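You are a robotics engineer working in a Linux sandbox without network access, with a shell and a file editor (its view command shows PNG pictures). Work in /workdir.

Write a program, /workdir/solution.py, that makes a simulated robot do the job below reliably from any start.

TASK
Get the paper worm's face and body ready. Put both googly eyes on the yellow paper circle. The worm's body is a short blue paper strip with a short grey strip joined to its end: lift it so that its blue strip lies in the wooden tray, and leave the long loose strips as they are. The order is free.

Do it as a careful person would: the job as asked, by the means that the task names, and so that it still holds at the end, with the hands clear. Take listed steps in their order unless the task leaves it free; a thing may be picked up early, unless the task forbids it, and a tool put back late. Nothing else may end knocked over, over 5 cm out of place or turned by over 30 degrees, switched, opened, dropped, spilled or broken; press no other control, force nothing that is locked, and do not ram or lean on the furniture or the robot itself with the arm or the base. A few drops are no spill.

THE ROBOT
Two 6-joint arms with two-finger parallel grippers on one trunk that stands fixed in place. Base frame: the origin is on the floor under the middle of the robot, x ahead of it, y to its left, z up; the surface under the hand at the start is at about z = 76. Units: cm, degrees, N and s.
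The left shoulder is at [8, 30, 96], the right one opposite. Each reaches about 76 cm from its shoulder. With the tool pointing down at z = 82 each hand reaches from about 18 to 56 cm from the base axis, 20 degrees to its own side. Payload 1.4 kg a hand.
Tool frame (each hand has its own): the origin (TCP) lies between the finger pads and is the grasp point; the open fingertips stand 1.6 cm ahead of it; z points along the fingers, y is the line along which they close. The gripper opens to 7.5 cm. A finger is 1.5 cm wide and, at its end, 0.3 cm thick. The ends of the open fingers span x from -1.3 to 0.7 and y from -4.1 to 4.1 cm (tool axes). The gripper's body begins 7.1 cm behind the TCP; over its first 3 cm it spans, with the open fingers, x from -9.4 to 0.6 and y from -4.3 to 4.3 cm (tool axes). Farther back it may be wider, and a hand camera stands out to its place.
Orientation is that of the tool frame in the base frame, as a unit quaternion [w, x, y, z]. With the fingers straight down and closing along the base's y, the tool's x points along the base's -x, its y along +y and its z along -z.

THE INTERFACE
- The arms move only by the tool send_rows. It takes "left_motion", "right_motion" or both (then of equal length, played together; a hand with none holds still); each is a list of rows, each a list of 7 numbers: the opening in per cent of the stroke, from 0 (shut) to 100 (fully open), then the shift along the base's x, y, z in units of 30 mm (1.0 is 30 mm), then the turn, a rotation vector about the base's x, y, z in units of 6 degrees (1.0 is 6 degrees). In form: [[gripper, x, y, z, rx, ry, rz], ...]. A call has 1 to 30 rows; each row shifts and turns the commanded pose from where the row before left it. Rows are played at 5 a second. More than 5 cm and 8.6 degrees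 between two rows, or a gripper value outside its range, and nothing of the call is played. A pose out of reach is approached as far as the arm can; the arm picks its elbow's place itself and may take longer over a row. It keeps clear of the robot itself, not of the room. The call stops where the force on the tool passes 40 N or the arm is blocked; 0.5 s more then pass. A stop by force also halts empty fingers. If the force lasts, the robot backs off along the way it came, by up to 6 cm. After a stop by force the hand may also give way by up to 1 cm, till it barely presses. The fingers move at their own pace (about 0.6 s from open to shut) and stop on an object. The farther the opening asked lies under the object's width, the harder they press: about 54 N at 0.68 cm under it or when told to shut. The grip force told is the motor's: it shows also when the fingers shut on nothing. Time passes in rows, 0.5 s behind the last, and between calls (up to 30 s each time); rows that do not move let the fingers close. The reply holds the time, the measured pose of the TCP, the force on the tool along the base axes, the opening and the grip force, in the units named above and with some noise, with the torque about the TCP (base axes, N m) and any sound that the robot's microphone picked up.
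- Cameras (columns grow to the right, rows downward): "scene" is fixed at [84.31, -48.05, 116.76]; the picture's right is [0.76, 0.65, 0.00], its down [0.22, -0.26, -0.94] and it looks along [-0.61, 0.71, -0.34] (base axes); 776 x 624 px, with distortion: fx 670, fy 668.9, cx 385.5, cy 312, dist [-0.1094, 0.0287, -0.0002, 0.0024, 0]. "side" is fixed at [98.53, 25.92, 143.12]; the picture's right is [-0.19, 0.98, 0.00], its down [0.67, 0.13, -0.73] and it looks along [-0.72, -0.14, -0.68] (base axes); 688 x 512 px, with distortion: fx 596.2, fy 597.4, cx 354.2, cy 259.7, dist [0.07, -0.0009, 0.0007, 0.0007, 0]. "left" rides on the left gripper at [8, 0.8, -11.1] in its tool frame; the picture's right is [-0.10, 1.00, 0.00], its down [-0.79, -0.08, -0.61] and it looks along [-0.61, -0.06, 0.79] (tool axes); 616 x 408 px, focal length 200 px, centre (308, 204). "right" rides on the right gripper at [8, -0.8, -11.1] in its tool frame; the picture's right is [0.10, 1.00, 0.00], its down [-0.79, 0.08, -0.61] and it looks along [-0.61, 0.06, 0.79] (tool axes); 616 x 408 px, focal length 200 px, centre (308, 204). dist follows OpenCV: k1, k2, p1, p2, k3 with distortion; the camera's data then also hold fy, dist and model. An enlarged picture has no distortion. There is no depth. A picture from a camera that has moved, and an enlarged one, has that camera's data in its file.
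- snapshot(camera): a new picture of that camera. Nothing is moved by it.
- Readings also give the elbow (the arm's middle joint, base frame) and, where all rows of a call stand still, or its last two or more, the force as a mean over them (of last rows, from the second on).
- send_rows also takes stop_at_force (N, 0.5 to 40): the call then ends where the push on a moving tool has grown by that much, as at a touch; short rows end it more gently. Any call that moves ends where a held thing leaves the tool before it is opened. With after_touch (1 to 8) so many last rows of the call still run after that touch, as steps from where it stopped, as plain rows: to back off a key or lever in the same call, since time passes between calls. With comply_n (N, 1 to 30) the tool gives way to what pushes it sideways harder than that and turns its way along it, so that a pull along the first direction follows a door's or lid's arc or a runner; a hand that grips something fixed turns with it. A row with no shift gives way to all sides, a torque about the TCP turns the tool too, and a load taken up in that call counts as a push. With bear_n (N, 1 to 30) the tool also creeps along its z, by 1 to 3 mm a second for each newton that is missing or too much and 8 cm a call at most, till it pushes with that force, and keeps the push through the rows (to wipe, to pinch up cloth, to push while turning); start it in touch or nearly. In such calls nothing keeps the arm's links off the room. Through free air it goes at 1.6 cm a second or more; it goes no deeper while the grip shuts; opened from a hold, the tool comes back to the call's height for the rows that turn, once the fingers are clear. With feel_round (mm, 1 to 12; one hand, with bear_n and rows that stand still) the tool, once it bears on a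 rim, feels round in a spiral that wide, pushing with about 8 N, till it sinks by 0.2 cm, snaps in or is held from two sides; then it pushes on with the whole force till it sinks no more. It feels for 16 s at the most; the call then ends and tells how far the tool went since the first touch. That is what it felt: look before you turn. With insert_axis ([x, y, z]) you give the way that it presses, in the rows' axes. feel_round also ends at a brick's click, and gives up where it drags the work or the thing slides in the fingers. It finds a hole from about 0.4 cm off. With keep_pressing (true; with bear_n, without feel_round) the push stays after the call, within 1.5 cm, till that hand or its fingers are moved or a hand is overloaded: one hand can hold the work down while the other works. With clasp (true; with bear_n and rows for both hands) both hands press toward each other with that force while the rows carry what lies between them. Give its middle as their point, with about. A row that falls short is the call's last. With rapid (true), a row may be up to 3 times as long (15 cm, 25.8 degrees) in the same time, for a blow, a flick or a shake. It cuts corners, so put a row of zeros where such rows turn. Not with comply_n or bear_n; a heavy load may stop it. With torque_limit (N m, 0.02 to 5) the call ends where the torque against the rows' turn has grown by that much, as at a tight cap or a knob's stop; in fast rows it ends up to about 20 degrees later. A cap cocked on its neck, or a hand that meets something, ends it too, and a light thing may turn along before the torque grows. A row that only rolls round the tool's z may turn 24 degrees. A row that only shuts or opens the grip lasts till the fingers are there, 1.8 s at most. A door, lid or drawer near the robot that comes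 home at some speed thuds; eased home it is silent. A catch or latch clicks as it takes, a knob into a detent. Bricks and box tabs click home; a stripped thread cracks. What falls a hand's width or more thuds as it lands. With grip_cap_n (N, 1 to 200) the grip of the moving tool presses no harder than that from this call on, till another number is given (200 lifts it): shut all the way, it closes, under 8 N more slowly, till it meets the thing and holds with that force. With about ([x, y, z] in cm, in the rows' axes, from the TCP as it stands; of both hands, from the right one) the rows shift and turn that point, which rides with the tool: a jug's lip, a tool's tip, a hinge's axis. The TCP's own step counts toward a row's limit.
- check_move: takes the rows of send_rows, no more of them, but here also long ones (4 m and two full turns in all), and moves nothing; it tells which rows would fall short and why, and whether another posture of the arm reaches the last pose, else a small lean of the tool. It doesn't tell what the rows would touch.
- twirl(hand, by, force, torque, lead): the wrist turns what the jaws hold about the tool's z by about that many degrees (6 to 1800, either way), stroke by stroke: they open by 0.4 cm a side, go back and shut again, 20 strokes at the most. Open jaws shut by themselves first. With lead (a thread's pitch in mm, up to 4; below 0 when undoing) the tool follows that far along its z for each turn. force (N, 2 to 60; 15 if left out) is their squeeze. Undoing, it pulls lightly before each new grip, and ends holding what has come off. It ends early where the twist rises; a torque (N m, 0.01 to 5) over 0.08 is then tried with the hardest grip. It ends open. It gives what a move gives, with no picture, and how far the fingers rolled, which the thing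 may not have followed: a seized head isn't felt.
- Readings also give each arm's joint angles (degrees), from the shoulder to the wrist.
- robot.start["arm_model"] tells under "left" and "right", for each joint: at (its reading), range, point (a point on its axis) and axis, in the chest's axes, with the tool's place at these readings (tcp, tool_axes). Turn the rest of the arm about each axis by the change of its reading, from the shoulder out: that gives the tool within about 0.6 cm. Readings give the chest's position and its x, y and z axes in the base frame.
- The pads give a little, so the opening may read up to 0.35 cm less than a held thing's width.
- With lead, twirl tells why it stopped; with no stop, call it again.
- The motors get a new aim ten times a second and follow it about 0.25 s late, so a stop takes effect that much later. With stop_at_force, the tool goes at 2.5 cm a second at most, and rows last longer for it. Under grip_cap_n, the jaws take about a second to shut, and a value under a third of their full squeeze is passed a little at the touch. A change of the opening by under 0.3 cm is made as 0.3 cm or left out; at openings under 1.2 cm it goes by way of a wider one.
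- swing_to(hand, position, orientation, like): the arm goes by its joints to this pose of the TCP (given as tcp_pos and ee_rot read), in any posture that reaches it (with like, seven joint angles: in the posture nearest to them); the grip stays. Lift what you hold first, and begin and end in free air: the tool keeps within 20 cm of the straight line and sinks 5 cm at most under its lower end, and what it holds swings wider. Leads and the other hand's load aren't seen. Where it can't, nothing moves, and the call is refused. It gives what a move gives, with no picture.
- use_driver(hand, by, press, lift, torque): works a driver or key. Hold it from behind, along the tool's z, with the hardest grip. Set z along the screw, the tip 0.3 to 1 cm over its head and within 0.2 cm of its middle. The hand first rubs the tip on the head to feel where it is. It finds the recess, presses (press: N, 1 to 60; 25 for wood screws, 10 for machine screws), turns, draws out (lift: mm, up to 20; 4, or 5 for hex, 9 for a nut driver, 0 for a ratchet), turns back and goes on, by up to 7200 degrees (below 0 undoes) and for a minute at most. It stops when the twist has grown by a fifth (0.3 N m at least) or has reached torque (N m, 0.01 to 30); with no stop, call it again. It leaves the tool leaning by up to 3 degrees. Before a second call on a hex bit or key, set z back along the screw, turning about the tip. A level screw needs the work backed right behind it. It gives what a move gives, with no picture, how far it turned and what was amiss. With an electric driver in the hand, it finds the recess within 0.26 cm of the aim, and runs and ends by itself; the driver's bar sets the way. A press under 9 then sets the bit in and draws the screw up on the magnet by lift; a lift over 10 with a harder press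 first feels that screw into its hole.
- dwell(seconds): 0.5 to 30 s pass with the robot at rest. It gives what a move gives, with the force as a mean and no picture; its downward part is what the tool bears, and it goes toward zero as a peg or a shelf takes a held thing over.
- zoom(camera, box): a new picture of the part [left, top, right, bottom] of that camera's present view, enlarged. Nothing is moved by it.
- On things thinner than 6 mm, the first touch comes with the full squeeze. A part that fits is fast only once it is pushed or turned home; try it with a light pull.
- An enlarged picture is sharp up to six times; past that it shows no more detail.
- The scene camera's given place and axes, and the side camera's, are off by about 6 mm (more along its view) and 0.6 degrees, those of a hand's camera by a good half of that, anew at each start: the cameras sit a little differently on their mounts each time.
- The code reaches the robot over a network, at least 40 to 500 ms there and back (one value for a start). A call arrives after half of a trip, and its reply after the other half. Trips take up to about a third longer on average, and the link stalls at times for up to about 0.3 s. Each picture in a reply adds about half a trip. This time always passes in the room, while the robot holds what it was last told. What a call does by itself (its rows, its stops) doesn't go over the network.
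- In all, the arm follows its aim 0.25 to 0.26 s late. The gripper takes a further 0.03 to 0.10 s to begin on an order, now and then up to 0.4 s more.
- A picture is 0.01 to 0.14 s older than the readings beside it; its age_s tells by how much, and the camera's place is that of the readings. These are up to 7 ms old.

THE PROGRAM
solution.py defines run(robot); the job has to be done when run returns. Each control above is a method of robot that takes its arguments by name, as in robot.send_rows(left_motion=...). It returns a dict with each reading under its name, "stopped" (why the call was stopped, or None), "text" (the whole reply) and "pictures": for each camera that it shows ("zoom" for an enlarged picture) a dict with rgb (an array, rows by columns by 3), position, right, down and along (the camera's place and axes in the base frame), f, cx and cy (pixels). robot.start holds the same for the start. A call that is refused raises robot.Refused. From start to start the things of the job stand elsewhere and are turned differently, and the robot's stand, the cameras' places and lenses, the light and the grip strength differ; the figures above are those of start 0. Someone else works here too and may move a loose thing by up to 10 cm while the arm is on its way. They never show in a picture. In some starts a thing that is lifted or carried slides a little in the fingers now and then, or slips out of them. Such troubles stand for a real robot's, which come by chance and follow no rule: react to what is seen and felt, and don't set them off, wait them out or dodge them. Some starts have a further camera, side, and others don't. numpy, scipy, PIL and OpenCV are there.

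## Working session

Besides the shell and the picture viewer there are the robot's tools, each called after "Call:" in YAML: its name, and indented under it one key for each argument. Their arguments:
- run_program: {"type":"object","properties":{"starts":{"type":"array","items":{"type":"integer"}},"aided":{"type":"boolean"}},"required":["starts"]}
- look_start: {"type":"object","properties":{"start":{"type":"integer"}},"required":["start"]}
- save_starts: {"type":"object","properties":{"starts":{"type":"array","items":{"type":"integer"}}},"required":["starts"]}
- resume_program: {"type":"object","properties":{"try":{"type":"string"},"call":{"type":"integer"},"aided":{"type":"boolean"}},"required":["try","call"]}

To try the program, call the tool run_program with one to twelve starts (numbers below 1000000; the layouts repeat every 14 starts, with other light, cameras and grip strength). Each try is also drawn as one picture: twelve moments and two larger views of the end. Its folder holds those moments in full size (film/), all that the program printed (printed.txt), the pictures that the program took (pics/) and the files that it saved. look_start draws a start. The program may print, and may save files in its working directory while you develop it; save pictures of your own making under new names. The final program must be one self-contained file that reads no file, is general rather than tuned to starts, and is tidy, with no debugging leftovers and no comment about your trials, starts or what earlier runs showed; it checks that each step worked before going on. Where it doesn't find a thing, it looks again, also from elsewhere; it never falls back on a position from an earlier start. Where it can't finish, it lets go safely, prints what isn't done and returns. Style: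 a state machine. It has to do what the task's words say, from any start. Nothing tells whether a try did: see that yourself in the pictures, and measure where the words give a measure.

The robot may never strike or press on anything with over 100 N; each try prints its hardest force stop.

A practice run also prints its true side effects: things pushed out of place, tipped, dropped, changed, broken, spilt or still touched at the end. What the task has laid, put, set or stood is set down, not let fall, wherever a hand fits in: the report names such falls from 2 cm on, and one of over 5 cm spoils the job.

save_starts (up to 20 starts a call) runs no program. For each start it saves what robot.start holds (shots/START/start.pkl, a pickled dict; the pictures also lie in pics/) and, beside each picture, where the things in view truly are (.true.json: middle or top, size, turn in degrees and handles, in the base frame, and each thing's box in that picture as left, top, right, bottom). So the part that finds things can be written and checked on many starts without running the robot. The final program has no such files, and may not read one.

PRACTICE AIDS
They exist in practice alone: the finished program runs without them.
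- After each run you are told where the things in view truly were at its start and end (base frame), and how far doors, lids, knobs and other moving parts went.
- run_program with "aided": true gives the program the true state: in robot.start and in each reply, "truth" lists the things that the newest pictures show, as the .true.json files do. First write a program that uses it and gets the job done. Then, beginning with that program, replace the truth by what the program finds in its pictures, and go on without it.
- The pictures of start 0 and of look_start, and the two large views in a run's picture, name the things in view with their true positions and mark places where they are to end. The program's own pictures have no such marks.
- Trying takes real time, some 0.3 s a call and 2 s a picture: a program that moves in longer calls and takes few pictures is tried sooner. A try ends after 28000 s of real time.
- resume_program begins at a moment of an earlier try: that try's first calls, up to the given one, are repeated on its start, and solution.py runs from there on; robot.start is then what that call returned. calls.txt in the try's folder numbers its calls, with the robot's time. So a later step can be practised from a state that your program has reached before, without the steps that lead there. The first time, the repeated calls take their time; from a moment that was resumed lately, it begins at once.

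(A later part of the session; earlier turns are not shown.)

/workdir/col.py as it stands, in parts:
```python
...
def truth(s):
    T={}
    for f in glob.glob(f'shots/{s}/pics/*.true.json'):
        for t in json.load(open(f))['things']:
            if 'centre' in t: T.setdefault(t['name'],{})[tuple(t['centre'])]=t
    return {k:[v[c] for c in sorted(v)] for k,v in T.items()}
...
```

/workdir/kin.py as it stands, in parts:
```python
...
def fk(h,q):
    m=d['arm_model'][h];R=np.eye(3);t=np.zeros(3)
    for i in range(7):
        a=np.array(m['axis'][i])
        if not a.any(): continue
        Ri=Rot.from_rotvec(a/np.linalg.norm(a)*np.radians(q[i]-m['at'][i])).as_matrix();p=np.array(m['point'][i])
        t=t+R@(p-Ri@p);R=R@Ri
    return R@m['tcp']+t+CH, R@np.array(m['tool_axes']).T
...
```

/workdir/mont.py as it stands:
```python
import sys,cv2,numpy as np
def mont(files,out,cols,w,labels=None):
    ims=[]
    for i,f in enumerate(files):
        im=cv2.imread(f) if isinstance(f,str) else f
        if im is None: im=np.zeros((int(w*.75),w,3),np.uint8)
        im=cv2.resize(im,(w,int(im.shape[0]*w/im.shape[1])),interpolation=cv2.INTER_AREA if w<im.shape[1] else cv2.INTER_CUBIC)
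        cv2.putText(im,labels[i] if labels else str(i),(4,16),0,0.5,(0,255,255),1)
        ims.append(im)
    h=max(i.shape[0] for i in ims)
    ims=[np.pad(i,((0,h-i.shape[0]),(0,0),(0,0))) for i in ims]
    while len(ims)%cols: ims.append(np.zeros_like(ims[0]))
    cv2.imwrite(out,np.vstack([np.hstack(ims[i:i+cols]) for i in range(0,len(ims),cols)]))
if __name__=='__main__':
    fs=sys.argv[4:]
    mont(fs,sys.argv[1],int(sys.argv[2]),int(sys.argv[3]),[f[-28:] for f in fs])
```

```bash
cd /workdir; mkdir -p src; cat > src/a_head.py <<'E'
"""Puts the paper worm's body into the tray and both googly eyes on the yellow circle.

Lengths are in cm, and all places are in the robot's base frame.
"""
import itertools

import cv2
import numpy as np
from scipy.optimize import least_squares
from scipy.spatial.transform import Rotation

TABLE_Z = 76.0
CIRCLE_RADIUS = 2.7
EYE_RADIUS = 0.75
TRAY_HALF = np.array([10.0, 7.0])
TRAY_WALL = 0.8
TRAY_RIM_Z = TABLE_Z + 2.5
TRAY_FLOOR_Z = TABLE_Z + 0.5
STRIP_LENGTH = 18.5
STRIP_WIDTH = 2.8
UP = np.array([0.0, 0.0, 1.0])


# ---------------------------------------------------------------- geometry

def at_height(xy, z):
    xy = np.asarray(xy, float)[..., :2]
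    return np.concatenate([xy, np.broadcast_to(z, xy.shape[:-1])[..., None]], axis=-1)


def direction(degrees):
    return np.array([np.cos(np.radians(degrees)), np.sin(np.radians(degrees))])


def heading_of(vector):
    return float(np.degrees(np.arctan2(vector[1], vector[0])))


def wrap(degrees, period=360.0):
    return (degrees + period / 2) % period - period / 2


def turn_matrix(rotation_vector):
    return cv2.Rodrigues(np.asarray(rotation_vector, float))[0]


def turn_between(start, end):
    return Rotation.from_matrix(end @ start.T).as_rotvec()


def to_local(points, pose):
    """Points on the table as seen from a pose (x, y, heading)."""
    offset = np.asarray(points, float)[..., :2] - pose[:2]
    return np.stack([offset @ direction(pose[2]), offset @ direction(pose[2] + 90)], axis=-1)


def to_table(points, pose):
    points = np.asarray(points, float)
    return (np.asarray(pose[:2]) + points[..., :1] * direction(pose[2])
            + points[..., 1:2] * direction(pose[2] + 90))


def hand_axes(heading=0.0, lean=0.0, roll=0.0):
    """Tool axes: fingers down, rolled about themselves, then leant out toward the heading."""
    turn = Rotation.from_euler("ZYZ", [heading, -lean, roll], degrees=True)
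    return turn.as_matrix() @ np.diag([-1.0, 1.0, -1.0])

E
cat > src/b_vision.py <<'E'

# ---------------------------------------------------------------- pictures

def grow(mask, pixels):
    kernel = cv2.getStructuringElement(cv2.MORPH_ELLIPSE, (2 * pixels + 1,) * 2)
    return cv2.dilate(mask.astype(np.uint8), kernel) > 0


def tidy(mask):
    kernel = np.ones((3, 3), np.uint8)
    return cv2.morphologyEx(mask.astype(np.uint8), cv2.MORPH_OPEN, kernel) > 0


def blobs(mask, least_pixels):
    """The connected parts of a mask, largest first."""
    count, labels, stats, _ = cv2.connectedComponentsWithStats(mask.astype(np.uint8))
    for index in sorted(range(1, count), key=lambda i: -stats[i, cv2.CC_STAT_AREA])[:60]:
        if stats[index, cv2.CC_STAT_AREA] >= least_pixels:
            yield labels == index


def pixels_of(mask):
    return np.argwhere(mask)[:, ::-1].astype(float)


def thin_out(points, most):
    return points[np.linspace(0, len(points) - 1, min(most, len(points))).astype(int)]


def outline(blob, beside=None):
    """Points on a blob's outer edge, off the picture's frame and next to the mask `beside`."""
    contours, _ = cv2.findContours(blob.astype(np.uint8), cv2.RETR_EXTERNAL, cv2.CHAIN_APPROX_NONE)
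    points = max(contours, key=len)[:, 0].astype(float)
    tangent = np.roll(points, -2, axis=0) - np.roll(points, 2, axis=0)
    outward = tangent[:, ::-1] * [-1, 1] / (np.linalg.norm(tangent, axis=1, keepdims=True) + 1e-9)
    size = np.array(blob.shape[::-1])
    keep = np.all((points > 2) & (points < size - 3), axis=1)
    if beside is not None:
        for distance in (3, 5):
            probe = np.clip(np.round(points + distance * outward), 0, size - 1).astype(int)
            keep &= beside[probe[:, 1], probe[:, 0]]
    return (points + 0.45 * outward)[keep]


class View:
    """A picture without distortion, its colour classes and the camera's place."""

    def __init__(self, picture):
        self.f = float(picture["f"])
        self.centre = np.array([picture["cx"], picture["cy"]], float) - 0.5
        self.position = np.array(picture["position"], float)
        axes = np.array([picture["right"], picture["down"], picture["along"]], float).T
        self.axes = Rotation.from_matrix(axes).as_matrix()
        rgb = np.ascontiguousarray(picture["rgb"])
        if picture.get("dist") is not None:
            ideal = np.array([[self.f, 0, self.centre[0]], [0, self.f, self.centre[1]], [0, 0, 1]])
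            real = ideal.copy()
            real[1, 1] = picture.get("fy", self.f)
            rgb = cv2.undistort(rgb, real, np.array(picture["dist"], float), None, ideal)
        self.size = np.array(rgb.shape[1::-1])
        self.classify(cv2.GaussianBlur(rgb.astype(np.float32), (0, 0), 0.7) + 1)

    def classify(self, rgb):
        """Balances the colours on the pink table top, then sorts the pixels."""
        red, green, blue = np.moveaxis(rgb, 2, 0)
        pink = (red > 90) & (red < 250) & (green < 0.74 * red) & (green - blue < 0.16 * red) \
            & (blue < 0.76 * red) & (green > 0.45 * red)
        self.table_level = 180.0
        if pink.mean() > 0.05:
            self.table_level = float(np.median(red[pink]))
            green = green * np.clip(0.62 / np.median((green / red)[pink]), 0.9, 1.1)
            blue = blue * np.clip(0.56 / np.median((blue / red)[pink]), 0.85, 1.15)
        self.light = (red + green + blue) / (3 * self.table_level)
        self.paleness = blue / red
        warmth = (green - blue) / red
        hue = (green - blue) / np.maximum(red - blue, 1)
        self.blue = (blue > red + 0.2 * self.table_level) & (blue > 1.45 * red) & (green > red)
        self.yellow = (warmth > 0.4) & (hue > 0.62) & (hue < 1.1) & (self.light > 0.15)
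        self.wood = (hue > 0.33) & (hue < 0.72) & (blue < 0.66 * red) & (warmth > 0.14) \
            & (warmth < 0.52) & (self.light > 0.07)
        self.table = (hue < 0.33) & (green < 0.8 * red) & (self.light > 0.24) & ~self.blue
        self.grey = (green > 0.8 * red) & (blue > 0.8 * red) & (self.light > 0.3) & ~self.blue

    def project(self, points):
        local = (np.asarray(points, float) - self.position) @ self.axes
        return self.centre + self.f * local[..., :2] / np.maximum(local[..., 2:], 0.1)

    def rays(self, pixels):
        """Directions in the camera's own axes."""
        return at_height((np.asarray(pixels, float) - self.centre) / self.f, 1.0)

    def ground(self, pixels, z=TABLE_Z):
        return meet_level(self.position, self.rays(pixels) @ self.axes.T, z)

    def contains(self, points, margin=3):
        pixels = self.project(points)
        return np.all((pixels > margin) & (pixels < self.size - 1 - margin), axis=-1)

    def sample(self, mask, points):
        pixels = np.clip(np.round(self.project(points)), 0, self.size - 1).astype(int)
        return mask[pixels[..., 1], pixels[..., 0]] & self.contains(points, 0)


def meet_level(origin, rays, z):
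    reach = (z - origin[2]) / np.minimum(rays[..., 2], -1e-3)
    return origin[:2] + reach[..., None] * rays[..., :2]


def in_work_area(xy):
    return (xy[..., 0] > 8) & (xy[..., 0] < 95) & (np.abs(xy[..., 1] - 8) < 58)


class Sighting:
    """A thing in one view: where it stands, and the picture points that show it."""

    def __init__(self, view, pose, pixels, whole=True):
        self.view = view
        self.pose = np.array(pose, float)
        self.pixels = pixels
        self.whole = whole


def fit_ring(points):
    middle = points.mean(axis=0)
    offset = points - middle
    a, b, c = np.linalg.lstsq(at_height(2 * offset, 1.0), (offset ** 2).sum(axis=1), rcond=None)[0]
    start = [*(middle + [a, b]), np.sqrt(max(c + a * a + b * b, 1e-6))]
    fit = least_squares(lambda p: np.linalg.norm(points - p[:2], axis=1) - p[2], start,
                        loss="soft_l1", f_scale=0.1)
    return fit.x[:2], fit.x[2], float(np.median(np.abs(fit.fun)))


def find_circle(view):
    for blob in blobs(tidy(view.yellow), 40):
        edge = thin_out(outline(blob, view.table), 60)
        if len(edge) < 14:
            continue
        points = view.ground(edge)
        if not in_work_area(points).all():
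            continue
        centre, radius, misfit = fit_ring(points)
        sectors = {int(heading_of(p - centre) // 30) for p in points}
        if 0.72 < radius / CIRCLE_RADIUS < 1.35 and misfit < 0.09 * radius and len(sectors) >= 7:
            return Sighting(view, centre, edge, len(sectors) >= 10)
    return None


def find_eyes(view):
    """Small pale discs with a dark pupil, lying on the table or the circle."""
    ground = view.table | view.yellow
    found = []
    pale = (view.paleness > 0.74) & (view.light > 0.3) & ~view.blue
    dark = view.light < 0.42 * cv2.medianBlur(np.uint8(np.clip(view.light, 0, 2) * 120), 41) / 120
    for blob in blobs(pale | (dark & ~view.blue), 14):
        points = pixels_of(blob)
        if len(points) > 40000 or not in_work_area(view.ground(points.mean(axis=0))):
            continue
        hull = cv2.convexHull(points.astype(np.int32))
        disc = cv2.fillConvexPoly(np.zeros(blob.shape, np.uint8), hull, 1) > 0
        edge = outline(disc)
        if len(edge) < 10:
            continue
        centre, radius, misfit = fit_ring(view.ground(thin_out(edge, 40), TABLE_Z + 0.1))
        if not (0.62 < radius / EYE_RADIUS < 1.4 and misfit < 0.2 * radius):
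            continue
        around = grow(disc, 4) & ~grow(disc, 2)
        darkest, brightest = np.percentile(view.light[disc], [4, 92])
        if ground[around].mean() > 0.7 and darkest < 0.6 * brightest and pale[disc].mean() > 0.3:
            middle = view.project(at_height(centre, TABLE_Z + 0.1))
            found.append(Sighting(view, centre, middle[None]))
    return found


def tray_corners(pose, inset=0.0):
    return to_table(np.array([[1, 1], [-1, 1], [-1, -1], [1, -1]]) * (TRAY_HALF - inset), pose)


def tray_misfit(pose, origin, rays):
    """How far each ray passes outside the tray's silhouette, as an angle."""
    corners = tray_corners(pose, 0.08)
    low = at_height(corners, TABLE_Z + 0.08) - origin
    high = at_height(corners, TRAY_RIM_Z - 0.08) - origin
    box = np.concatenate([low, high])
    starts = np.concatenate([low, high, low])
    ends = np.concatenate([np.roll(low, 1, axis=0), np.roll(high, 1, axis=0), high])
    normals = np.cross(starts, ends)
    normals /= np.linalg.norm(normals, axis=1, keepdims=True)
    normals *= -np.sign(normals @ box.mean(axis=0))[:, None]
    on_silhouette = (normals @ box.T).max(axis=1) < 1e-6
    if not on_silhouette.any():
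        return np.ones(len(rays))
    return (rays @ normals[on_silhouette].T).max(axis=1) / np.linalg.norm(rays, axis=1)


def find_tray(view):
    for blob in itertools.islice(blobs(tidy(view.wood), 500), 5):
        inside = view.ground(thin_out(pixels_of(blob), 500), TABLE_Z + 1.5)
        edge = thin_out(outline(blob, view.table), 120)
        if in_work_area(inside).mean() < 0.95 or len(edge) < 40:
            continue
        if not 110 < cv2.contourArea(cv2.convexHull(inside.astype(np.float32))) < 900:
            continue
        rays = view.rays(edge) @ view.axes.T
        inner = view.rays(thin_out(pixels_of(blob), 40)) @ view.axes.T
        distance = np.linalg.norm(at_height(inside.mean(axis=0), TABLE_Z) - view.position)

        def misfit(pose):
            spill = np.maximum(tray_misfit(pose, view.position, inner), 0)
            return distance * np.r_[tray_misfit(pose, view.position, rays), spill]

        middle = cv2.minAreaRect(inside.astype(np.float32))[0]
        fit = min((least_squares(misfit, [*middle, heading], loss="soft_l1", f_scale=0.3,
                                 x_scale=[1, 1, 5], max_nfev=25) for heading in (0, 45, 90, 135)),
                  key=lambda result: result.cost)
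        if np.median(np.abs(fit.fun[:len(edge)])) < 1.3:
            whole = view.contains(at_height(tray_corners(fit.x), TRAY_RIM_Z)).all()
            return Sighting(view, fit.x, edge, whole)
    return None

E
cat > tv.py <<'E'
import sys,pickle,time
exec(open('src/a_head.py').read()+open('src/b_vision.py').read())
from col import truth
np.set_printoptions(precision=2,suppress=True,linewidth=200)
def classimg(v):
    o=np.zeros((*v.size[::-1],3),np.uint8)
    for m,c in [(v.table,(150,130,220)),(v.grey,(160,160,160)),(v.wood,(30,90,130)),(v.yellow,(0,255,255)),(v.blue,(255,100,0))]: o[m]=c
    return o
if __name__=='__main__':
  for s in range(int(sys.argv[1]),int(sys.argv[2])):
    d=pickle.load(open(f'shots/{s}/start.pkl','rb'));T=truth(s);out=f'{s}'
    for cam in ['scene','side','left','right']:
        t0=time.time();v=View(d['pictures'][cam]);c=find_circle(v);e=find_eyes(v);t=find_tray(v)
        out+=f' | {cam[:2]} '+('c%.1f'%np.linalg.norm(c.pose-T['paper circle'][0]['centre'][:2]) if c else 'c--')
        out+=' e'+','.join('%.1f'%min(np.linalg.norm(x.pose-y['centre'][:2]) for y in T['googly eye']) for x in e)
        tt=T['wooden tray'][0]
        out+=(' t%.1f/%.0f'%(np.linalg.norm(t.pose[:2]-tt['centre'][:2]),wrap(t.pose[2]-tt['yaw'],180)) if t else ' t--')
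    print(out,'%.1fs'%(time.time()-t0))
E
python3 tv.py 0 40
```

```text
0 | sc c0.4 e0.5,0.5 t0.5/1 | si c1.0 e1.3,1.2 t0.9/0 | le c0.6 e0.9,0.9 t0.8/2 | ri c1.8 e2.0,2.1 t3.7/-1 0.1s
1 | sc c1.3 e1.3,1.4 t1.5/-1 | si c1.0 e0.8,0.9 t1.1/-1 | le c2.7 e3.0,2.6 t2.1/-1 | ri c2.5 e1.9,2.1 t3.5/3 0.1s
2 | sc c0.8 e1.0,1.1 t0.8/2 | si c1.2 e1.1,1.1 t0.9/-1 | le c1.7 e1.4,1.9 t0.9/-1 | ri c1.6 e1.6,1.8 t2.4/0 0.1s
3 | sc c1.0 e1.2,1.3 t1.5/0 | si c0.6 e0.7,0.7 t0.5/0 | le c2.7 e2.4,2.3 t1.9/1 | ri c1.4 e0.7,1.1 t2.1/4 0.1s
4 | sc c1.6 e1.6,1.9 t2.5/-0 | si c0.3 e0.5,0.5 t0.2/1 | le c4.5 e4.9,3.7 t2.1/-8 | ri c-- e0.7,0.5 t0.4/-2 0.1s
5 | sc c1.0 e1.1,1.0 t0.9/0 | si c-- e1.2,1.0 t0.9/-0 | le c1.7 e1.2,1.3 t1.6/-1 | ri c1.7 e1.5,1.9 t3.0/0 0.1s
6 | sc c2.0 e2.3,2.0 t1.6/0 | si c1.2 e1.2,1.2 t1.5/-1 | le c-- e2.9,2.4 t1.6/1 | ri c0.7 e0.8,0.9 t1.7/1 0.1s
7 | sc c1.2 e1.2,1.3 t1.5/1 | si c0.5 e0.4,0.4 t0.6/0 | le c3.5 e2.6,3.1 t1.7/2 | ri c-- e1.1,1.3 t2.4/-4 0.1s
8 | sc c0.8 e0.8,0.8 t0.8/1 | si c0.5 e0.5,0.5 t0.5/0 | le c0.8 e1.1,0.8 t0.4/0 | ri c0.5 e0.5,0.7 t1.7/-2 0.1s
9 | sc c0.9 e1.1,1.3 t0.7/-0 | si c1.0 e1.0,1.1 t1.1/0 | le c0.3 e0.6,0.6 t0.9/-2 | ri c1.6 e1.6,1.3 t2.3/-1 0.1s
10 | sc c1.4 e1.5,1.5 t1.8/1 | si c1.9 e2.2,2.0 t1.4/1 | le c2.2 e1.9,2.3 t0.8/4 | ri c2.4 e1.9,2.2 t3.9/-1 0.1s
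11 | sc c1.1 e1.0,1.2 t1.1/-1 | si c0.8 e0.9,0.9 t0.5/1 | le c0.2 e0.3,0.5 t0.5/1 | ri c1.5 e1.3 t3.4/-4 0.1s
12 | sc c1.0 e1.2,1.1 t1.0/2 | si c0.4 e0.4,0.4 t0.6/0 | le c1.4 e0.7,0.6 t0.8/-1 | ri c2.3 e1.8,1.2 t1.4/-5 0.1s
13 | sc c1.1 e1.1,1.2 t1.5/1 | si c0.7 e0.7,0.7 t0.7/0 | le c4.3 e4.2,3.2 t2.6/1 | ri c1.4 e1.4,1.6 t2.8/-0 0.1s
14 | sc c1.3 e1.1,1.2 t1.3/-1 | si c0.5 e0.5,0.6 t0.8/0 | le c1.2 e0.7,0.9 t0.5/0 | ri c1.6 e1.6,1.8 t3.4/-3 0.1s
15 | sc c2.8 e2.4,2.6 t3.6/-2 | si c0.4 e0.4,0.5 t0.7/-0 | le c2.2 e2.5,1.9 t1.3/-0 | ri c2.5 e1.9,2.2 t3.7/3 0.1s
16 | sc c0.8 e0.7,0.6 t1.1/-0 | si c0.7 e0.8,0.7 t0.4/1 | le c1.8 e1.6,2.1 t1.2/-1 | ri c1.4 e1.6,1.4 t2.2/0 0.1s
17 | sc c1.2 e1.2,1.2 t1.0/0 | si c0.7 e0.8,0.6 t0.9/1 | le c4.4 e3.4,3.9 t2.8/-1 | ri c2.2 e1.4,1.7 t2.4/6 0.1s
18 | sc c0.1 e0.2,0.0 t0.2/0 | si c0.2 e0.1,0.1 t0.3/0 | le c2.8 e1.7,2.9 t1.6/-8 | ri c1.7 e1.3 t0.9/-3 0.1s
19 | sc c1.9 e1.8,2.0 t2.6/0 | si c1.0 e0.9,1.0 t0.9/-0 | le c0.8 e0.8,0.8 t0.8/-1 | ri c2.5 e2.6,2.3 t3.7/-0 0.1s
20 | sc c1.7 e1.8,2.0 t2.1/-1 | si c1.4 e1.2,1.4 t2.6/0 | le c2.5 e2.4,2.0 t0.8/2 | ri c1.6 e1.5,1.8 t31.0/-90 0.1s
21 | sc c0.9 e1.0,1.0 t1.1/0 | si c0.7 e0.7,0.8 t0.9/0 | le c3.1 e2.2,2.8 t1.4/2 | ri c1.8 e1.1,1.2 t2.2/-4 0.1s
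22 | sc c1.3 e1.1,1.1 t1.2/-1 | si c1.0 e1.1,1.0 t0.9/-1 | le c0.6 e0.6,0.8 t0.4/1 | ri c0.8 e0.5,0.5 t1.3/-2 0.1s
23 | sc c2.7 e2.4,2.6 t2.5/-0 | si c0.7 e0.6,0.6 t0.6/-0 | le c0.6 e0.9,1.2 t0.3/-2 | ri c1.0 e0.9,1.1 t1.6/-1 0.1s
24 | sc c0.2 e0.1,0.2 t0.5/1 | si c1.2 e1.0,1.1 t1.0/1 | le c3.1 e3.2,2.8 t1.6/3 | ri c1.9 e1.4,1.7 t3.3/-0 0.1s
25 | sc c0.8 e0.8,0.8 t0.8/-1 | si c0.7 e0.6,0.6 t0.9/-0 | le c0.9 e0.5,0.4 t0.9/2 | ri c-- e1.5,1.2 t2.6/-2 0.1s
26 | sc c1.3 e1.0,1.3 t2.4/-1 | si c1.5 e1.2,1.3 t1.3/-1 | le c0.4 e0.6,0.3 t0.7/-2 | ri c1.1 e0.8,0.2 t1.5/-5 0.1s
27 | sc c1.1 e1.1,1.3 t2.0/-0 | si c0.2 e0.2,0.2 t0.1/1 | le c5.4 e3.8,5.5 t2.9/1 | ri c1.3 e1.5,1.5 t2.7/-2 0.1s
28 | sc c0.9 e0.9,1.0 t1.4/0 | si c0.4 e0.4,0.5 t1.2/-1 | le c2.2 e1.7,1.8 t2.0/0 | ri c2.2 e2.2,2.5 t4.1/-1 0.1s
29 | sc c0.7 e0.9,0.9 t0.9/-1 | si c0.9 e0.9,0.7 t0.6/-0 | le c2.2 e2.5,2.0 t1.5/-1 | ri c1.8 e1.1,1.4 t3.2/4 0.1s
30 | sc c1.8 e1.7,1.9 t2.1/1 | si c0.8 e0.7,0.8 t1.1/-0 | le c1.6 e1.5,1.9 t1.2/-1 | ri c1.8 e1.7,2.0 t2.6/-0 0.1s
31 | sc c0.4 e0.4,0.5 t0.6/1 | si c0.1 e0.0,0.1 t0.4/-0 | le c4.3 e3.9,3.5 t3.2/-0 | ri c1.8 e1.1,1.2 t1.9/5 0.1s
32 | sc c0.4 e0.4,0.4 t0.4/-0 | si c0.5 e0.5,0.5 t0.4/0 | le c4.1 e4.6,3.3 t1.5/-9 | ri c-- e0.9,0.7 t0.3/-2 0.1s
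33 | sc c1.4 e1.4,1.4 t1.3/-0 | si c0.3 e0.2,0.3 t0.4/-0 | le c0.9 e0.5,0.5 t0.7/-1 | ri c2.0 e1.7,2.1 t3.2/-0 0.1s
34 | sc c1.1 e0.9,1.1 t2.0/-0 | si c0.6 e0.6,0.5 t0.9/0 | le c-- e t0.9/1 | ri c1.3 e1.3,1.6 t30.7/-90 0.1s
35 | sc c1.6 e2.0,2.2 t2.1/-2 | si c0.6 e0.6,0.7 t0.4/0 | le c2.9 e2.1,2.7 t1.1/2 | ri c2.3 e1.5,1.7 t2.7/-3 0.1s
36 | sc c0.1 e0.2,0.2 t0.3/1 | si c0.1 e0.1,0.1 t0.1/-1 | le c0.9 e0.9,0.8 t0.8/1 | ri c0.5 e0.7,0.5 t1.2/-1 0.1s
37 | sc c3.6 e3.3 t2.4/-0 | si c0.6 e0.7,0.7 t0.6/0 | le c0.6 e0.4,0.1 t0.8/-2 | ri c1.8 e2.2,1.8 t2.7/-0 0.1s
38 | sc c1.7 e1.8,1.8 t1.8/0 | si c1.3 e t0.6/-0 | le c1.9 e1.6,2.0 t0.5/4 | ri c1.9 e1.5,1.8 t3.5/-1 0.1s
39 | sc c1.0 e1.2,1.3 t1.6/0 | si c0.1 e0.3,0.3 t0.1/-1 | le c0.4 e0.3,0.2 t0.8/1 | ri c-- e1.3,1.7 t3.0/-2 0.1s
```

```bash
cd /workdir; cat > pnp1.py <<'E'
from tv import *
def pnp(v,T,tcp,R):
    c=find_circle(v);es=find_eyes(v);t=find_tray(v)
    tt=T['wooden tray'][0];tp=np.array([*tt['centre'][:2],tt['yaw']]);cc=np.array(T['paper circle'][0]['centre'][:2]);E=np.array([e['centre'][:2] for e in T['googly eye']])
    def res(x):
        M=turn_matrix(x[:3]);o=tcp+x[3:]+M@(v.position-tcp);A=M@v.axes;r=[x[3:]*.02,x[:3]*.1]
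        if c: r.append((np.linalg.norm(meet_level(o,v.rays(c.pixels)@A.T,76.02)-cc,axis=1)-2.7)*.5)
        for e in es:
            k=np.argmin(np.linalg.norm(E-e.pose,axis=1));r.append(2*(meet_level(o,v.rays(e.pixels)@A.T,76.1)[0]-E[k]))
        if t: r.append(tray_misfit(tp,o,v.rays(t.pixels)@A.T)*20*.5)
        return np.concatenate(r)
    o=least_squares(res,np.zeros(6),loss='soft_l1',f_scale=.1);x=o.x
    return ('c' if c else '-')+str(len(es))+('t' if t else '-'),np.degrees(x[:3]),np.degrees(R.T@x[:3]),x[3:],R.T@x[3:],np.sqrt(np.mean(o.fun**2))
if __name__=='__main__':
  for run,s in [('007_start4',4),('007_start3',3)]:
    D=pickle.load(open(f'runs/{run}/log.pkl','rb'));T=truth(s)
    L=[{'h':h,'last':D['start'],'pic':D['start']['pictures'][h]} for h in('left','right')]+D['log']
    for e in sorted(L,key=lambda e:e['h']):
        if 'pic' not in e: continue
        h=e['h'];l=e['last'];q=l[h+'_ee_rot'];R=Rotation.from_quat([*q[1:],q[0]]).as_matrix()
        r=pnp(View(e['pic']),T,np.array(l[h+'_tcp_pos']),R)
        if r[0]!='-0-': print(h[0],r[0],'q',np.array(l[h+'_joint angles'])[[0,1,3,4,5,6]].round(),'base',r[1].round(1),'tool',r[2].round(1),'t base',r[3],'tool',r[4],'%.2f'%r[5])
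E
python3 pnp1.py
```

```text
l c2t q [ 3. 14. 98. 68. 89.  3.] base [-1.8 -0.4  8.2] tool [ 1.8 -0.5 -8.1] t base [ 0.31  0.12 -0.1 ] tool [-0.31  0.12  0.09] 0.14
l c2t q [18. 47. 44. 88. 90. 18.] base [-2.8 -0.2  7.8] tool [ 2.7 -0.3 -7.8] t base [ 0.35  0.6  -0.33] tool [-0.35  0.61  0.33] 0.04
l c2t q [20. 48. 62. 68. 90. 20.] base [-2.  -0.3  7.8] tool [ 1.9 -0.4 -7.8] t base [ 0.34  0.4  -0.09] tool [-0.34  0.4   0.09] 0.15
l c1t q [18. 43. 75. 63. 91. 62.] base [-1.1 -0.6  7.5] tool [ 1.1  0.5 -7.5] t base [ 0.59  0.58 -0.1 ] tool [-0.82  0.    0.11] 0.12
l -2t q [ 24.  48.  64.  68.  90. -20.] base [-1.9  0.1  7.9] tool [ 1.4 -1.3 -8. ] t base [-0.11  0.25 -0.29] tool [0.26 0.1  0.28] 0.02
l c0t q [ 28.  44.  73.  64.  89. -62.] base [-1.6 -0.3  8.5] tool [-0.3 -1.8 -8.5] t base [-0.82  0.54 -0.41] tool [ 0.55 -0.81  0.43] 0.13
l c0t q [-6. 38. 91. 38. 47. 19.] base [-3.9  4.4  5.3] tool [ 2.2  0.1 -7.6] t base [0.42 0.33 0.38] tool [-0.51 -0.15 -0.39] 0.04
l -0t q [ -0.  15. 130.  -9.  76.  75.] base [-5.7  2.2  5.1] tool [-0.2  0.7 -7.9] t base [0.74 0.91 0.18] tool [-1.11 -0.4   0.14] 0.01
l -0t q [ 15.  11. 135.  -6. 114. 114.] base [-5.9 -1.4  4.9] tool [-0.7  0.8 -7.7] t base [0.35 1.36 0.05] tool [-1.19 -0.54  0.53] 0.01
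l c0t q [11. 28. 92. 39. 93. 11.] base [-4.6 -0.7  6.9] tool [ 1.9 -0.8 -8.1] t base [ 0.25  0.17 -0.19] tool [-0.17  0.18  0.26] 0.03
r -2t q [33. 20. 90. 70. 90. 33.] base [-2.5 -3.2  0.6] tool [ 2.5 -3.2 -0.6] t base [-0.42  0.44  0.25] tool [ 0.42  0.44 -0.24] 0.02
r c2t q [37. 46. 46. 88. 90. 36.] base [-2.4 -3.6  0.4] tool [ 2.4 -3.6 -0.4] t base [-0.58  0.58  0.03] tool [ 0.58  0.59 -0.02] 0.05
r c2t q [33. 49. 64. 65. 90. 33.] base [-2.1 -3.   0.5] tool [ 2.1 -3.  -0.6] t base [-0.42  0.51 -0.15] tool [0.42 0.5  0.15] 0.15
r c2t q [37. 52. 59. 68. 90. -8.] base [-1.6 -3.8  0.3] tool [ 3.8 -1.6 -0.4] t base [-0.42  0.14  0.01] tool [ 0.2   0.39 -0.02] 0.05
r c1- q [ 40.  49.  67.  65.  90. -49.] base [-0.2 -4.8 -1.3] tool [4.8 0.1 1.3] t base [-0.73 -0.17 -0.03] tool [0.18 0.73 0.04] 0.03
r c2t q [ 42.  41.  67.  54.  84. -17.] base [-0.9 -3.   0. ] tool [ 2.9 -0.7 -1. ] t base [-0.27  0.04 -0.12] tool [0.13 0.26 0.09] 0.29
l c2t q [-5. 23. 85. 72. 90. -6.] base [-2.6 -6.2  0.2] tool [ 2.6 -6.2 -0.2] t base [ 0.24  0.03 -0.69] tool [-0.24  0.03  0.69] 0.04
l c2t q [24. 29. 75. 76. 90. 24.] base [-5.3 -5.5  0.2] tool [ 5.3 -5.6 -0.2] t base [-0.38 -0.79 -0.08] tool [ 0.38 -0.79  0.08] 0.04
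l c2t q [27. 35. 85. 59. 90. 27.] base [-5.  -5.2  0.2] tool [ 5.1 -5.1 -0.2] t base [-0.18 -0.96  0.04] tool [ 0.18 -0.96 -0.03] 0.04
l c1t q [24. 30. 95. 56. 90. 69.] base [-4.4 -5.8 -0.1] tool [ 7.2 -1.1  0.1] t base [-0.2  -0.92  0.28] tool [ 0.78 -0.51 -0.28] 0.03
l c2- q [ 32.  35.  85.  59.  90. -12.] base [-6.7 -6.   1.6] tool [ 0.6 -8.9 -1.6] t base [-0.92 -0.92 -0.4 ] tool [ 0.01 -1.3   0.4 ] 0.05
l c1t q [ 36.  32.  91.  57.  90. -54.] base [-5.9 -4.6  1.2] tool [-4.5 -5.9 -1.2] t base [-1.01 -1.15 -0.28] tool [-1.14 -1.02  0.29] 0.04
l c2t q [ -7.  10. 130.  28.  47.  17.] base [-1.7 -6.5 -0.4] tool [ 3.8 -3.7  4.2] t base [-0.09 -0.02  0.73] tool [ 0.1  -0.49 -0.53] 0.05
l -0t q [  2. -18. 161.  -6.  77.  77.] base [-1.5 -5.7 -1.4] tool [5.9 0.6 1.4] t base [-0.25  0.03  1.77] tool [ 0.06 -1.07 -1.43] 0.01
l -0t q [ 23. -22. 162.   1. 114. 117.] base [-3.8 -4.  -1.5] tool [ 3.   4.3 -2.2] t base [-0.35 -0.29  1.48] tool [ 0.21 -0.76 -1.34] 0.01
l c2t q [ 18.   5. 122.  39.  94.  13.] base [-4.3 -5.  -0.4] tool [ 3.9 -5.3 -0.8] t base [ 0.14 -0.85  0.25] tool [-0.26 -0.84 -0.2 ] 0.04
r c2t q [35. 23. 85. 71. 90. 35.] base [-1.7 -0.3 -4.5] tool [ 1.7 -0.3  4.4] t base [-0.4  -0.23  0.09] tool [ 0.4  -0.22 -0.09] 0.05
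r c2t q [49. 38. 60. 82. 90. 49.] base [-2.   0.3 -4.3] tool [2.  0.2 4.3] t base [ 0.28 -0.54 -0.17] tool [-0.28 -0.54  0.16] 0.06
r c2t q [45. 43. 77. 60. 90. 45.] base [-2.4 -0.3 -4.4] tool [ 2.4 -0.4  4.3] t base [ 0.2  -0.46 -0.09] tool [-0.21 -0.46  0.09] 0.15
r c2t q [48. 46. 72. 62. 90.  4.] base [-1.1 -0.3 -4.4] tool [1.  0.6 4.4] t base [ 0.14 -0.78 -0.28] tool [ 0.44 -0.66  0.28] 0.04
r c1- q [ 53.  45.  75.  61.  90. -37.] base [ 4.7  3.  -4.6] tool [-3.1 -4.7  4.5] t base [ 0.33 -1.93 -0.33] tool [ 1.92 -0.35  0.35] 0.13
r c1t q [54. 37. 74. 50. 88. -5.] base [-1.1  0.5 -4.3] tool [1.5 1.2 4. ] t base [-0.11 -1.1  -0.58] tool [ 1.14 -0.45  0.21] 0.07
```

```bash
cd /workdir; cat > pnp2.py <<'E'
from tv import *
import kin
for run,s in [('007_start4',4),('007_start3',3)]:
  D=pickle.load(open(f'runs/{run}/log.pkl','rb'));T=truth(s);kin.d=D['start']
  tt=T['wooden tray'][0];tp=np.array([*tt['centre'][:2],tt['yaw']]);cc=np.array(T['paper circle'][0]['centre'][:2]);E=np.array([e['centre'][:2] for e in T['googly eye']])
  for h in('left','right'):
    L=[{'h':h,'last':D['start'],'pic':D['start']['pictures'][h]}]+[e for e in D['log'] if e['h']==h and 'pic' in e]
    O=[]
    for e in L:
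        v=View(e['pic']);O.append((v,np.array(e['last'][h+'_joint angles']),find_circle(v),find_eyes(v),find_tray(v)))
    for mode in ['q','q+t','q+t+v']:
      def res(x,split=False):
        R=[]
        for i,(v,q,c,es,t) in enumerate(O):
            dq=np.zeros(7);dq[kin.IDX]=x[:6]
            P0,M0=kin.fk(h,q);P1,M1=kin.fk(h,q+dq);M=M1@M0.T
            y=x[15+6*i:21+6*i] if 'v' in mode else np.zeros(6)
            M=turn_matrix(np.radians(y[:3]))@M
            o=P1+M@(v.position-P0+M0@x[6:9])+(x[12:15] if 't' in mode else 0)+y[3:];A=M@turn_matrix(M0@np.radians(x[9:12]))@v.axes;r=[np.zeros(0)]
            if c: r.append((np.linalg.norm(meet_level(o,v.rays(c.pixels)@A.T,76.02)-cc,axis=1)-2.7)*.5)
            for e in es:
                k=np.argmin(np.linalg.norm(E-e.pose,axis=1));r.append(2*(meet_level(o,v.rays(e.pixels)@A.T,76.1)[0]-E[k]))
            if t: r.append(tray_misfit(tp,o,v.rays(t.pixels)@A.T)*20*.5)
            R.append(np.concatenate(r))
        if split: return R
        return np.concatenate(R+[x[:6]/4*.1,x[6:9]/.3*.1,x[9:12]/.3*.1,x[12:15]/2*.1,(x[15:].reshape(-1,6)/[.5,.5,.5,.3,.3,.3]*.1).ravel()])
      o=least_squares(res,np.zeros(15+(6*len(O) if 'v' in mode else 0)),loss='soft_l1',f_scale=.1,max_nfev=15);x=o.x
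      print(s,h,mode,'dq',x[:6],'cam',x[6:9],x[9:12],'t',x[12:15],'med',np.array([np.median(np.abs(r)) for r in res(x,True) if len(r)]))
      if 'v' in mode: print('    per view rms',np.sqrt((x[15:].reshape(-1,6)**2).mean(0)),'max',np.abs(x[15:].reshape(-1,6)).max(0))
E
time python3 pnp2.py
```

```text
4 left q dq [-1.5  -0.52  0.61  0.01 -1.35  6.85] cam [-0.24  0.16  0.39] [ 0.65 -0.36 -0.04] t [0. 0. 0.] med [0.07 0.04 0.05 0.04 0.03 0.04 0.05 0.03 0.03 0.06]
4 left q+t dq [ 0.01  0.28  1.14 -0.78 -1.53  7.76] cam [-0.19  0.17  0.28] [ 0.54 -0.54 -0.06] t [0.61 1.13 0.66] med [0.03 0.03 0.03 0.04 0.02 0.03 0.04 0.02 0.01 0.03]
4 left q+t+v dq [-0.32 -0.99  0.9  -0.47 -1.61  7.57] cam [-0.22  0.02  0.14] [ 0.14 -0.2  -0.03] t [ 0.19  1.03 -0.48] med [0.02 0.02 0.02 0.02 0.01 0.02 0.02 0.01 0.01 0.02]
    per view rms [0.23 0.12 0.19 0.06 0.12 0.1 ] max [0.45 0.23 0.42 0.13 0.28 0.28]
4 right q dq [ 1.09  0.34 -0.27 -0.77  2.7   0.29] cam [ 0.72  0.23 -0.01] [ 0.19 -0.93 -0.04] t [0. 0. 0.] med [0.02 0.03 0.02 0.04 0.04 0.05]
4 right q+t dq [ 0.53  0.44 -0.62 -0.53  3.2  -0.04] cam [ 0.7   0.18 -0.03] [-0.09 -0.84 -0.04] t [-0.5   0.48 -0.01] med [0.02 0.02 0.02 0.03 0.03 0.04]
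4 right q+t+v dq [ 0.9   0.29 -0.34 -1.38  3.22  0.37] cam [ 0.41  0.18 -0.02] [ 0.1  -0.17 -0.04] t [-0.71  0.05  0.11] med [0.01 0.02 0.02 0.02 0.02 0.05]
    per view rms [0.21 0.13 0.31 0.06 0.09 0.08] max [0.38 0.24 0.62 0.09 0.14 0.14]
3 left q dq [ 0.28 -1.12  1.86 -4.1  -2.01  0.08] cam [ 0.11 -0.69 -0.08] [-0.79 -0.85  0.04] t [0. 0. 0.] med [0.13 0.15 0.16 0.08 0.09 0.04 0.11 0.18 0.08 0.04]
3 left q+t dq [-0.82 -0.68  0.58 -5.62 -2.53 -0.49] cam [-0.15 -0.1   0.45] [ 0.37 -0.1   0.01] t [-2.09  0.3   0.22] med [0.04 0.02 0.03 0.03 0.06 0.03 0.04 0.03 0.02 0.04]
3 left q+t+v dq [-0.41 -1.47  0.38 -5.23 -2.63  0.03] cam [-0.06 -0.26  0.31] [-0.05 -0.13  0.04] t [-2.05  0.66 -0.46] med [0.02 0.02 0.02 0.02 0.05 0.02 0.02 0.01 0.01 0.02]
    per view rms [0.19 0.24 0.29 0.07 0.1  0.07] max [0.4  0.39 0.79 0.15 0.24 0.16]
3 right q dq [-1.51  2.83 -2.37  2.49  0.12  2.78] cam [ 0.26  0.23 -0.87] [ 0.16 -0.45 -0.04] t [0. 0. 0.] med [0.04 0.03 0.02 0.05 0.05 0.03]
3 right q+t dq [-0.9   1.21 -0.6   2.39 -0.08  3.29] cam [ 0.32  0.15 -0.73] [ 0.05 -0.73 -0.02] t [ 0.82  0.1  -0.47] med [0.02 0.03 0.02 0.05 0.05 0.03]
3 right q+t+v dq [-1.02 -0.06 -0.03  1.31  1.14  3.34] cam [ 0.21  0.17 -0.06] [ 0.03 -0.12 -0.02] t [-0.1   0.09 -0.34] med [0.03 0.03 0.02 0.03 0.04 0.03]
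    per view rms [0.25 0.1  0.2  0.12 0.12 0.13] max [0.45 0.13 0.41 0.23 0.23 0.22]
real	0m18.434s
user	0m27.544s
sys	0m0.136s
```

```bash
cd /workdir; cat >> src/b_vision.py <<'E'

def find_body(view):
    """The short blue strip: its outline, its free end and the end joined to the grey strip."""
    for blob in itertools.islice(blobs(tidy(view.blue), 120), 6):
        edge = outline(blob)
        if len(edge) < 40:
            continue
        points = view.ground(edge, TABLE_Z + 0.2)
        if not in_work_area(points).all():
            continue
        corners = cv2.boxPoints(cv2.minAreaRect(points.astype(np.float32))).astype(float)
        long_side, short_side = sorted([corners[1] - corners[0], corners[2] - corners[1]],
                                       key=np.linalg.norm, reverse=True)
        length, width = np.linalg.norm(long_side), np.linalg.norm(short_side)
        if not (0.72 < length / STRIP_LENGTH < 1.28 and 1.2 < width < 6.5):
            continue
        pose = np.array([*corners.mean(axis=0), heading_of(long_side)])
        beside = np.array([[x, y] for x in np.linspace(-2.6, -0.2, 5) + length / 2
                           for y in np.linspace(2.5, 8, 8)])
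        grey = [view.sample(view.grey | (view.light < 0.3) & (view.paleness > 0.8),
                            at_height(to_table(sign * beside, pose), TABLE_Z + 0.4)).mean()
                for sign in (1, -1)]
        if grey[1] > grey[0]:
            pose[2] = wrap(pose[2] + 180)
        local = to_local(points, pose)
        ends, clear = [], []
        for sign in (-1, 1):
            near_end = sign * local[:, 0] > length / 2 - 2.5
            pair = [local[near_end][np.argmax(local[near_end] @ [sign, side])] for side in (-.8, .8)]
            end = np.mean(pair, axis=0)
            beyond = to_table(end + [[sign * 0.5, -0.6], [sign * 0.5, 0.6]], pose)
            ends.append(to_table(end, pose))
            clear.append(view.sample(view.table, at_height(beyond, TABLE_Z + 0.2)).all())
        pose = [*np.mean(ends, axis=0), heading_of(ends[1] - ends[0])]
        body = Sighting(view, pose, edge, all(clear))
        body.end_pixels = view.project(at_height(np.array(ends), TABLE_Z + 0.2))
        body.end_is_clear = clear
        body.grey_contrast = abs(grey[0] - grey[1])
        return body
    return None


def fingertip_points(opening):
    """The corners of the two fingertips that face the hand's camera, in the tool frame."""
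    return np.array([[0.35, side * (opening / 2 + 0.13), 1.6] for side in (-1, 1)])


def find_fingertips(view, expected_pixels, reach):
    """The topmost points of the two dark fingers, where they stand out against what is behind."""
    tips = []
    for column, row in expected_pixels:
        left, top = int(column - reach), int(row - reach)
        window = view.light[max(top, 0):top + 3 * reach, max(left, 0):left + 2 * reach]
        if window.shape != (3 * reach, 2 * reach):
            return None
        finger, behind = np.percentile(window, 5), np.percentile(window[:reach // 2], 20)
        if behind < 2 * finger:
            return None
        window = cv2.resize(window, None, fx=4, fy=4, interpolation=cv2.INTER_LINEAR)
        dark = next(blobs(window < 0.55 * finger + 0.45 * behind, 100), None)
        if dark is None or dark[0].any() or not dark[-1].any():
            return None
        points = pixels_of(dark)
        cap = points[points[:, 1] <= points[:, 1].min() + 0.6 * reach]
        tips.append((np.array([cap[:, 0].mean(), points[:, 1].min()]) - 1.5) / 4 + [left, top])
    return np.array(tips)

E
cat > tv2.py <<'E'
from tv import *
from mont import mont
errs={'left':[],'right':[]};B=[]
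for s in range(40):
    d=pickle.load(open(f'shots/{s}/start.pkl','rb'));T=truth(s);out=f'{s}'
    st=min(T['folded paper strip'],key=lambda t:t['centre'][0]);c=np.array(st['corners'])[:,:2];e0=c[np.argsort(c[:,0])[:2]].mean(0);e1=c[np.argsort(c[:,0])[2:]].mean(0)
    for cam in ['scene','side','left','right']:
        v=View(d['pictures'][cam]);b=find_body(v)
        out+=f' | {cam[:2]} '+('%.1f/%.0f %s %.2f'%(np.linalg.norm(b.pose[:2]-(e0+e1)/2),wrap(b.pose[2]-heading_of(e1-e0)),np.array(b.end_is_clear).astype(int),b.grey_contrast) if b else '--')
        if cam in errs:
            q=d[cam+'_ee_rot'];R=Rotation.from_quat([*q[1:],q[0]]).as_matrix()
            ex=v.project(d[cam+'_tcp_pos']+fingertip_points(d[cam+'_gripper_width'])@R.T)
            t=find_fingertips(v,ex,20)
            if t is not None: errs[cam].append((t-ex).ravel())
    if s<24:print(out)
for k,e in errs.items(): e=np.array(e);print(k,len(e),np.median(e,0),e.mean(0),e.std(0),np.abs(e).max(0),'sep',(e[:,2]-e[:,0]).std(),(e[:,3]-e[:,1]).std())
d=pickle.load(open(f'shots/20/start.pkl','rb'));v=View(d['pictures']['right'])
D=pickle.load(open(f'runs/007_start4/log.pkl','rb'));P=[e['pic'] for e in D['log'] if 'pic' in e]
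mont([d['pictures']['right']['rgb'][...,::-1].copy(),classimg(v),classimg(View(P[7])),classimg(View(P[10]))],'v/a.png',2,616)
E
python3 tv2.py
```

```text
0 | sc 0.7/1 [1 1] 0.82 | si 1.1/-0 [1 0] 0.15 | le 21.3/39 [1 0] 0.07 | ri --
1 | sc 1.1/1 [1 1] 0.90 | si 1.3/4 [1 0] 0.57 | le 2.4/-1 [0 0] 0.45 | ri --
2 | sc 0.8/2 [1 0] 0.85 | si 1.3/-0 [1 0] 0.60 | le 1.1/-1 [1 0] 0.47 | ri --
3 | sc 0.2/1 [1 1] 0.85 | si 1.0/-6 [1 0] 0.00 | le -- | ri --
4 | sc 2.0/2 [0 0] 0.65 | si 0.3/2 [1 1] 0.88 | le -- | ri --
5 | sc 1.0/1 [1 1] 0.88 | si 0.8/-0 [1 0] 0.60 | le 2.6/-6 [1 0] 0.97 | ri --
6 | sc 0.9/-1 [1 1] 0.88 | si 1.3/0 [1 0] 0.60 | le 3.3/-0 [0 0] 0.28 | ri --
7 | sc 1.2/0 [1 1] 0.85 | si 0.4/-0 [1 1] 0.70 | le 3.9/0 [0 0] 0.23 | ri --
8 | sc 0.5/-3 [0 0] 0.42 | si 0.2/1 [1 1] 0.85 | le 1.7/-4 [0 0] 0.25 | ri --
9 | sc 0.4/5 [1 0] 0.65 | si 0.8/0 [1 0] 0.90 | le 1.8/-3 [1 0] 0.47 | ri --
10 | sc 1.1/2 [1 0] 0.95 | si 0.5/-0 [1 0] 0.05 | le -- | ri --
11 | sc 1.4/3 [1 0] 0.60 | si 0.3/4 [1 0] 0.38 | le 1.6/-1 [0 0] 0.05 | ri --
12 | sc 0.9/2 [1 1] 0.88 | si 22.0/-136 [0 1] 0.10 | le 3.4/-5 [1 0] 0.00 | ri 4.8/-0 [0 0] 0.00
13 | sc 1.2/3 [1 0] 0.58 | si 1.2/-0 [1 0] 0.25 | le 6.0/-5 [0 0] 0.47 | ri --
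14 | sc 1.8/3 [0 0] 0.43 | si 0.8/2 [1 1] 0.85 | le 2.5/2 [1 0] 0.15 | ri --
15 | sc 4.3/3 [1 0] 0.50 | si 0.7/2 [1 0] 0.85 | le 1.3/-4 [0 0] 0.42 | ri --
16 | sc 1.3/5 [0 0] 0.65 | si 0.6/0 [1 0] 0.05 | le 1.4/-1 [0 0] 0.23 | ri --
17 | sc 1.2/1 [1 1] 0.82 | si 0.6/2 [1 0] 0.78 | le 6.0/1 [1 0] 0.23 | ri --
18 | sc 0.4/3 [1 0] 0.58 | si 0.7/4 [1 0] 0.80 | le 4.5/-7 [0 0] 0.20 | ri --
19 | sc 2.3/4 [1 0] 0.83 | si 0.7/-0 [1 1] 0.53 | le 1.6/-1 [0 0] 0.15 | ri --
20 | sc 1.8/2 [1 1] 0.82 | si 20.3/-136 [0 1] 0.05 | le 2.5/1 [0 0] 0.42 | ri --
21 | sc 1.1/4 [1 0] 0.45 | si 20.4/45 [1 0] 0.00 | le 4.0/0 [0 0] 0.90 | ri --
22 | sc 21.8/-137 [0 1] 0.27 | si 0.7/1 [1 1] 0.90 | le 1.0/-2 [0 0] 0.38 | ri --
23 | sc 2.7/-2 [1 0] 0.72 | si 0.7/0 [1 0] 0.85 | le -- | ri --
left 27 [-3.48 -3.16  1.36 -3.81] [-4.03 -2.88  1.16 -3.28] [4.2  3.24 2.57 3.83] [18.83 13.03  6.83 14.38] sep 4.706146013542713 1.657104049547199
right 37 [-1.64 -3.06  0.95 -1.94] [-2.17 -2.53  0.88 -2.05] [3.79 2.85 3.4  2.66] [11.23  7.34  8.29  6.42] sep 2.213280500030794 0.4811268626041578
```

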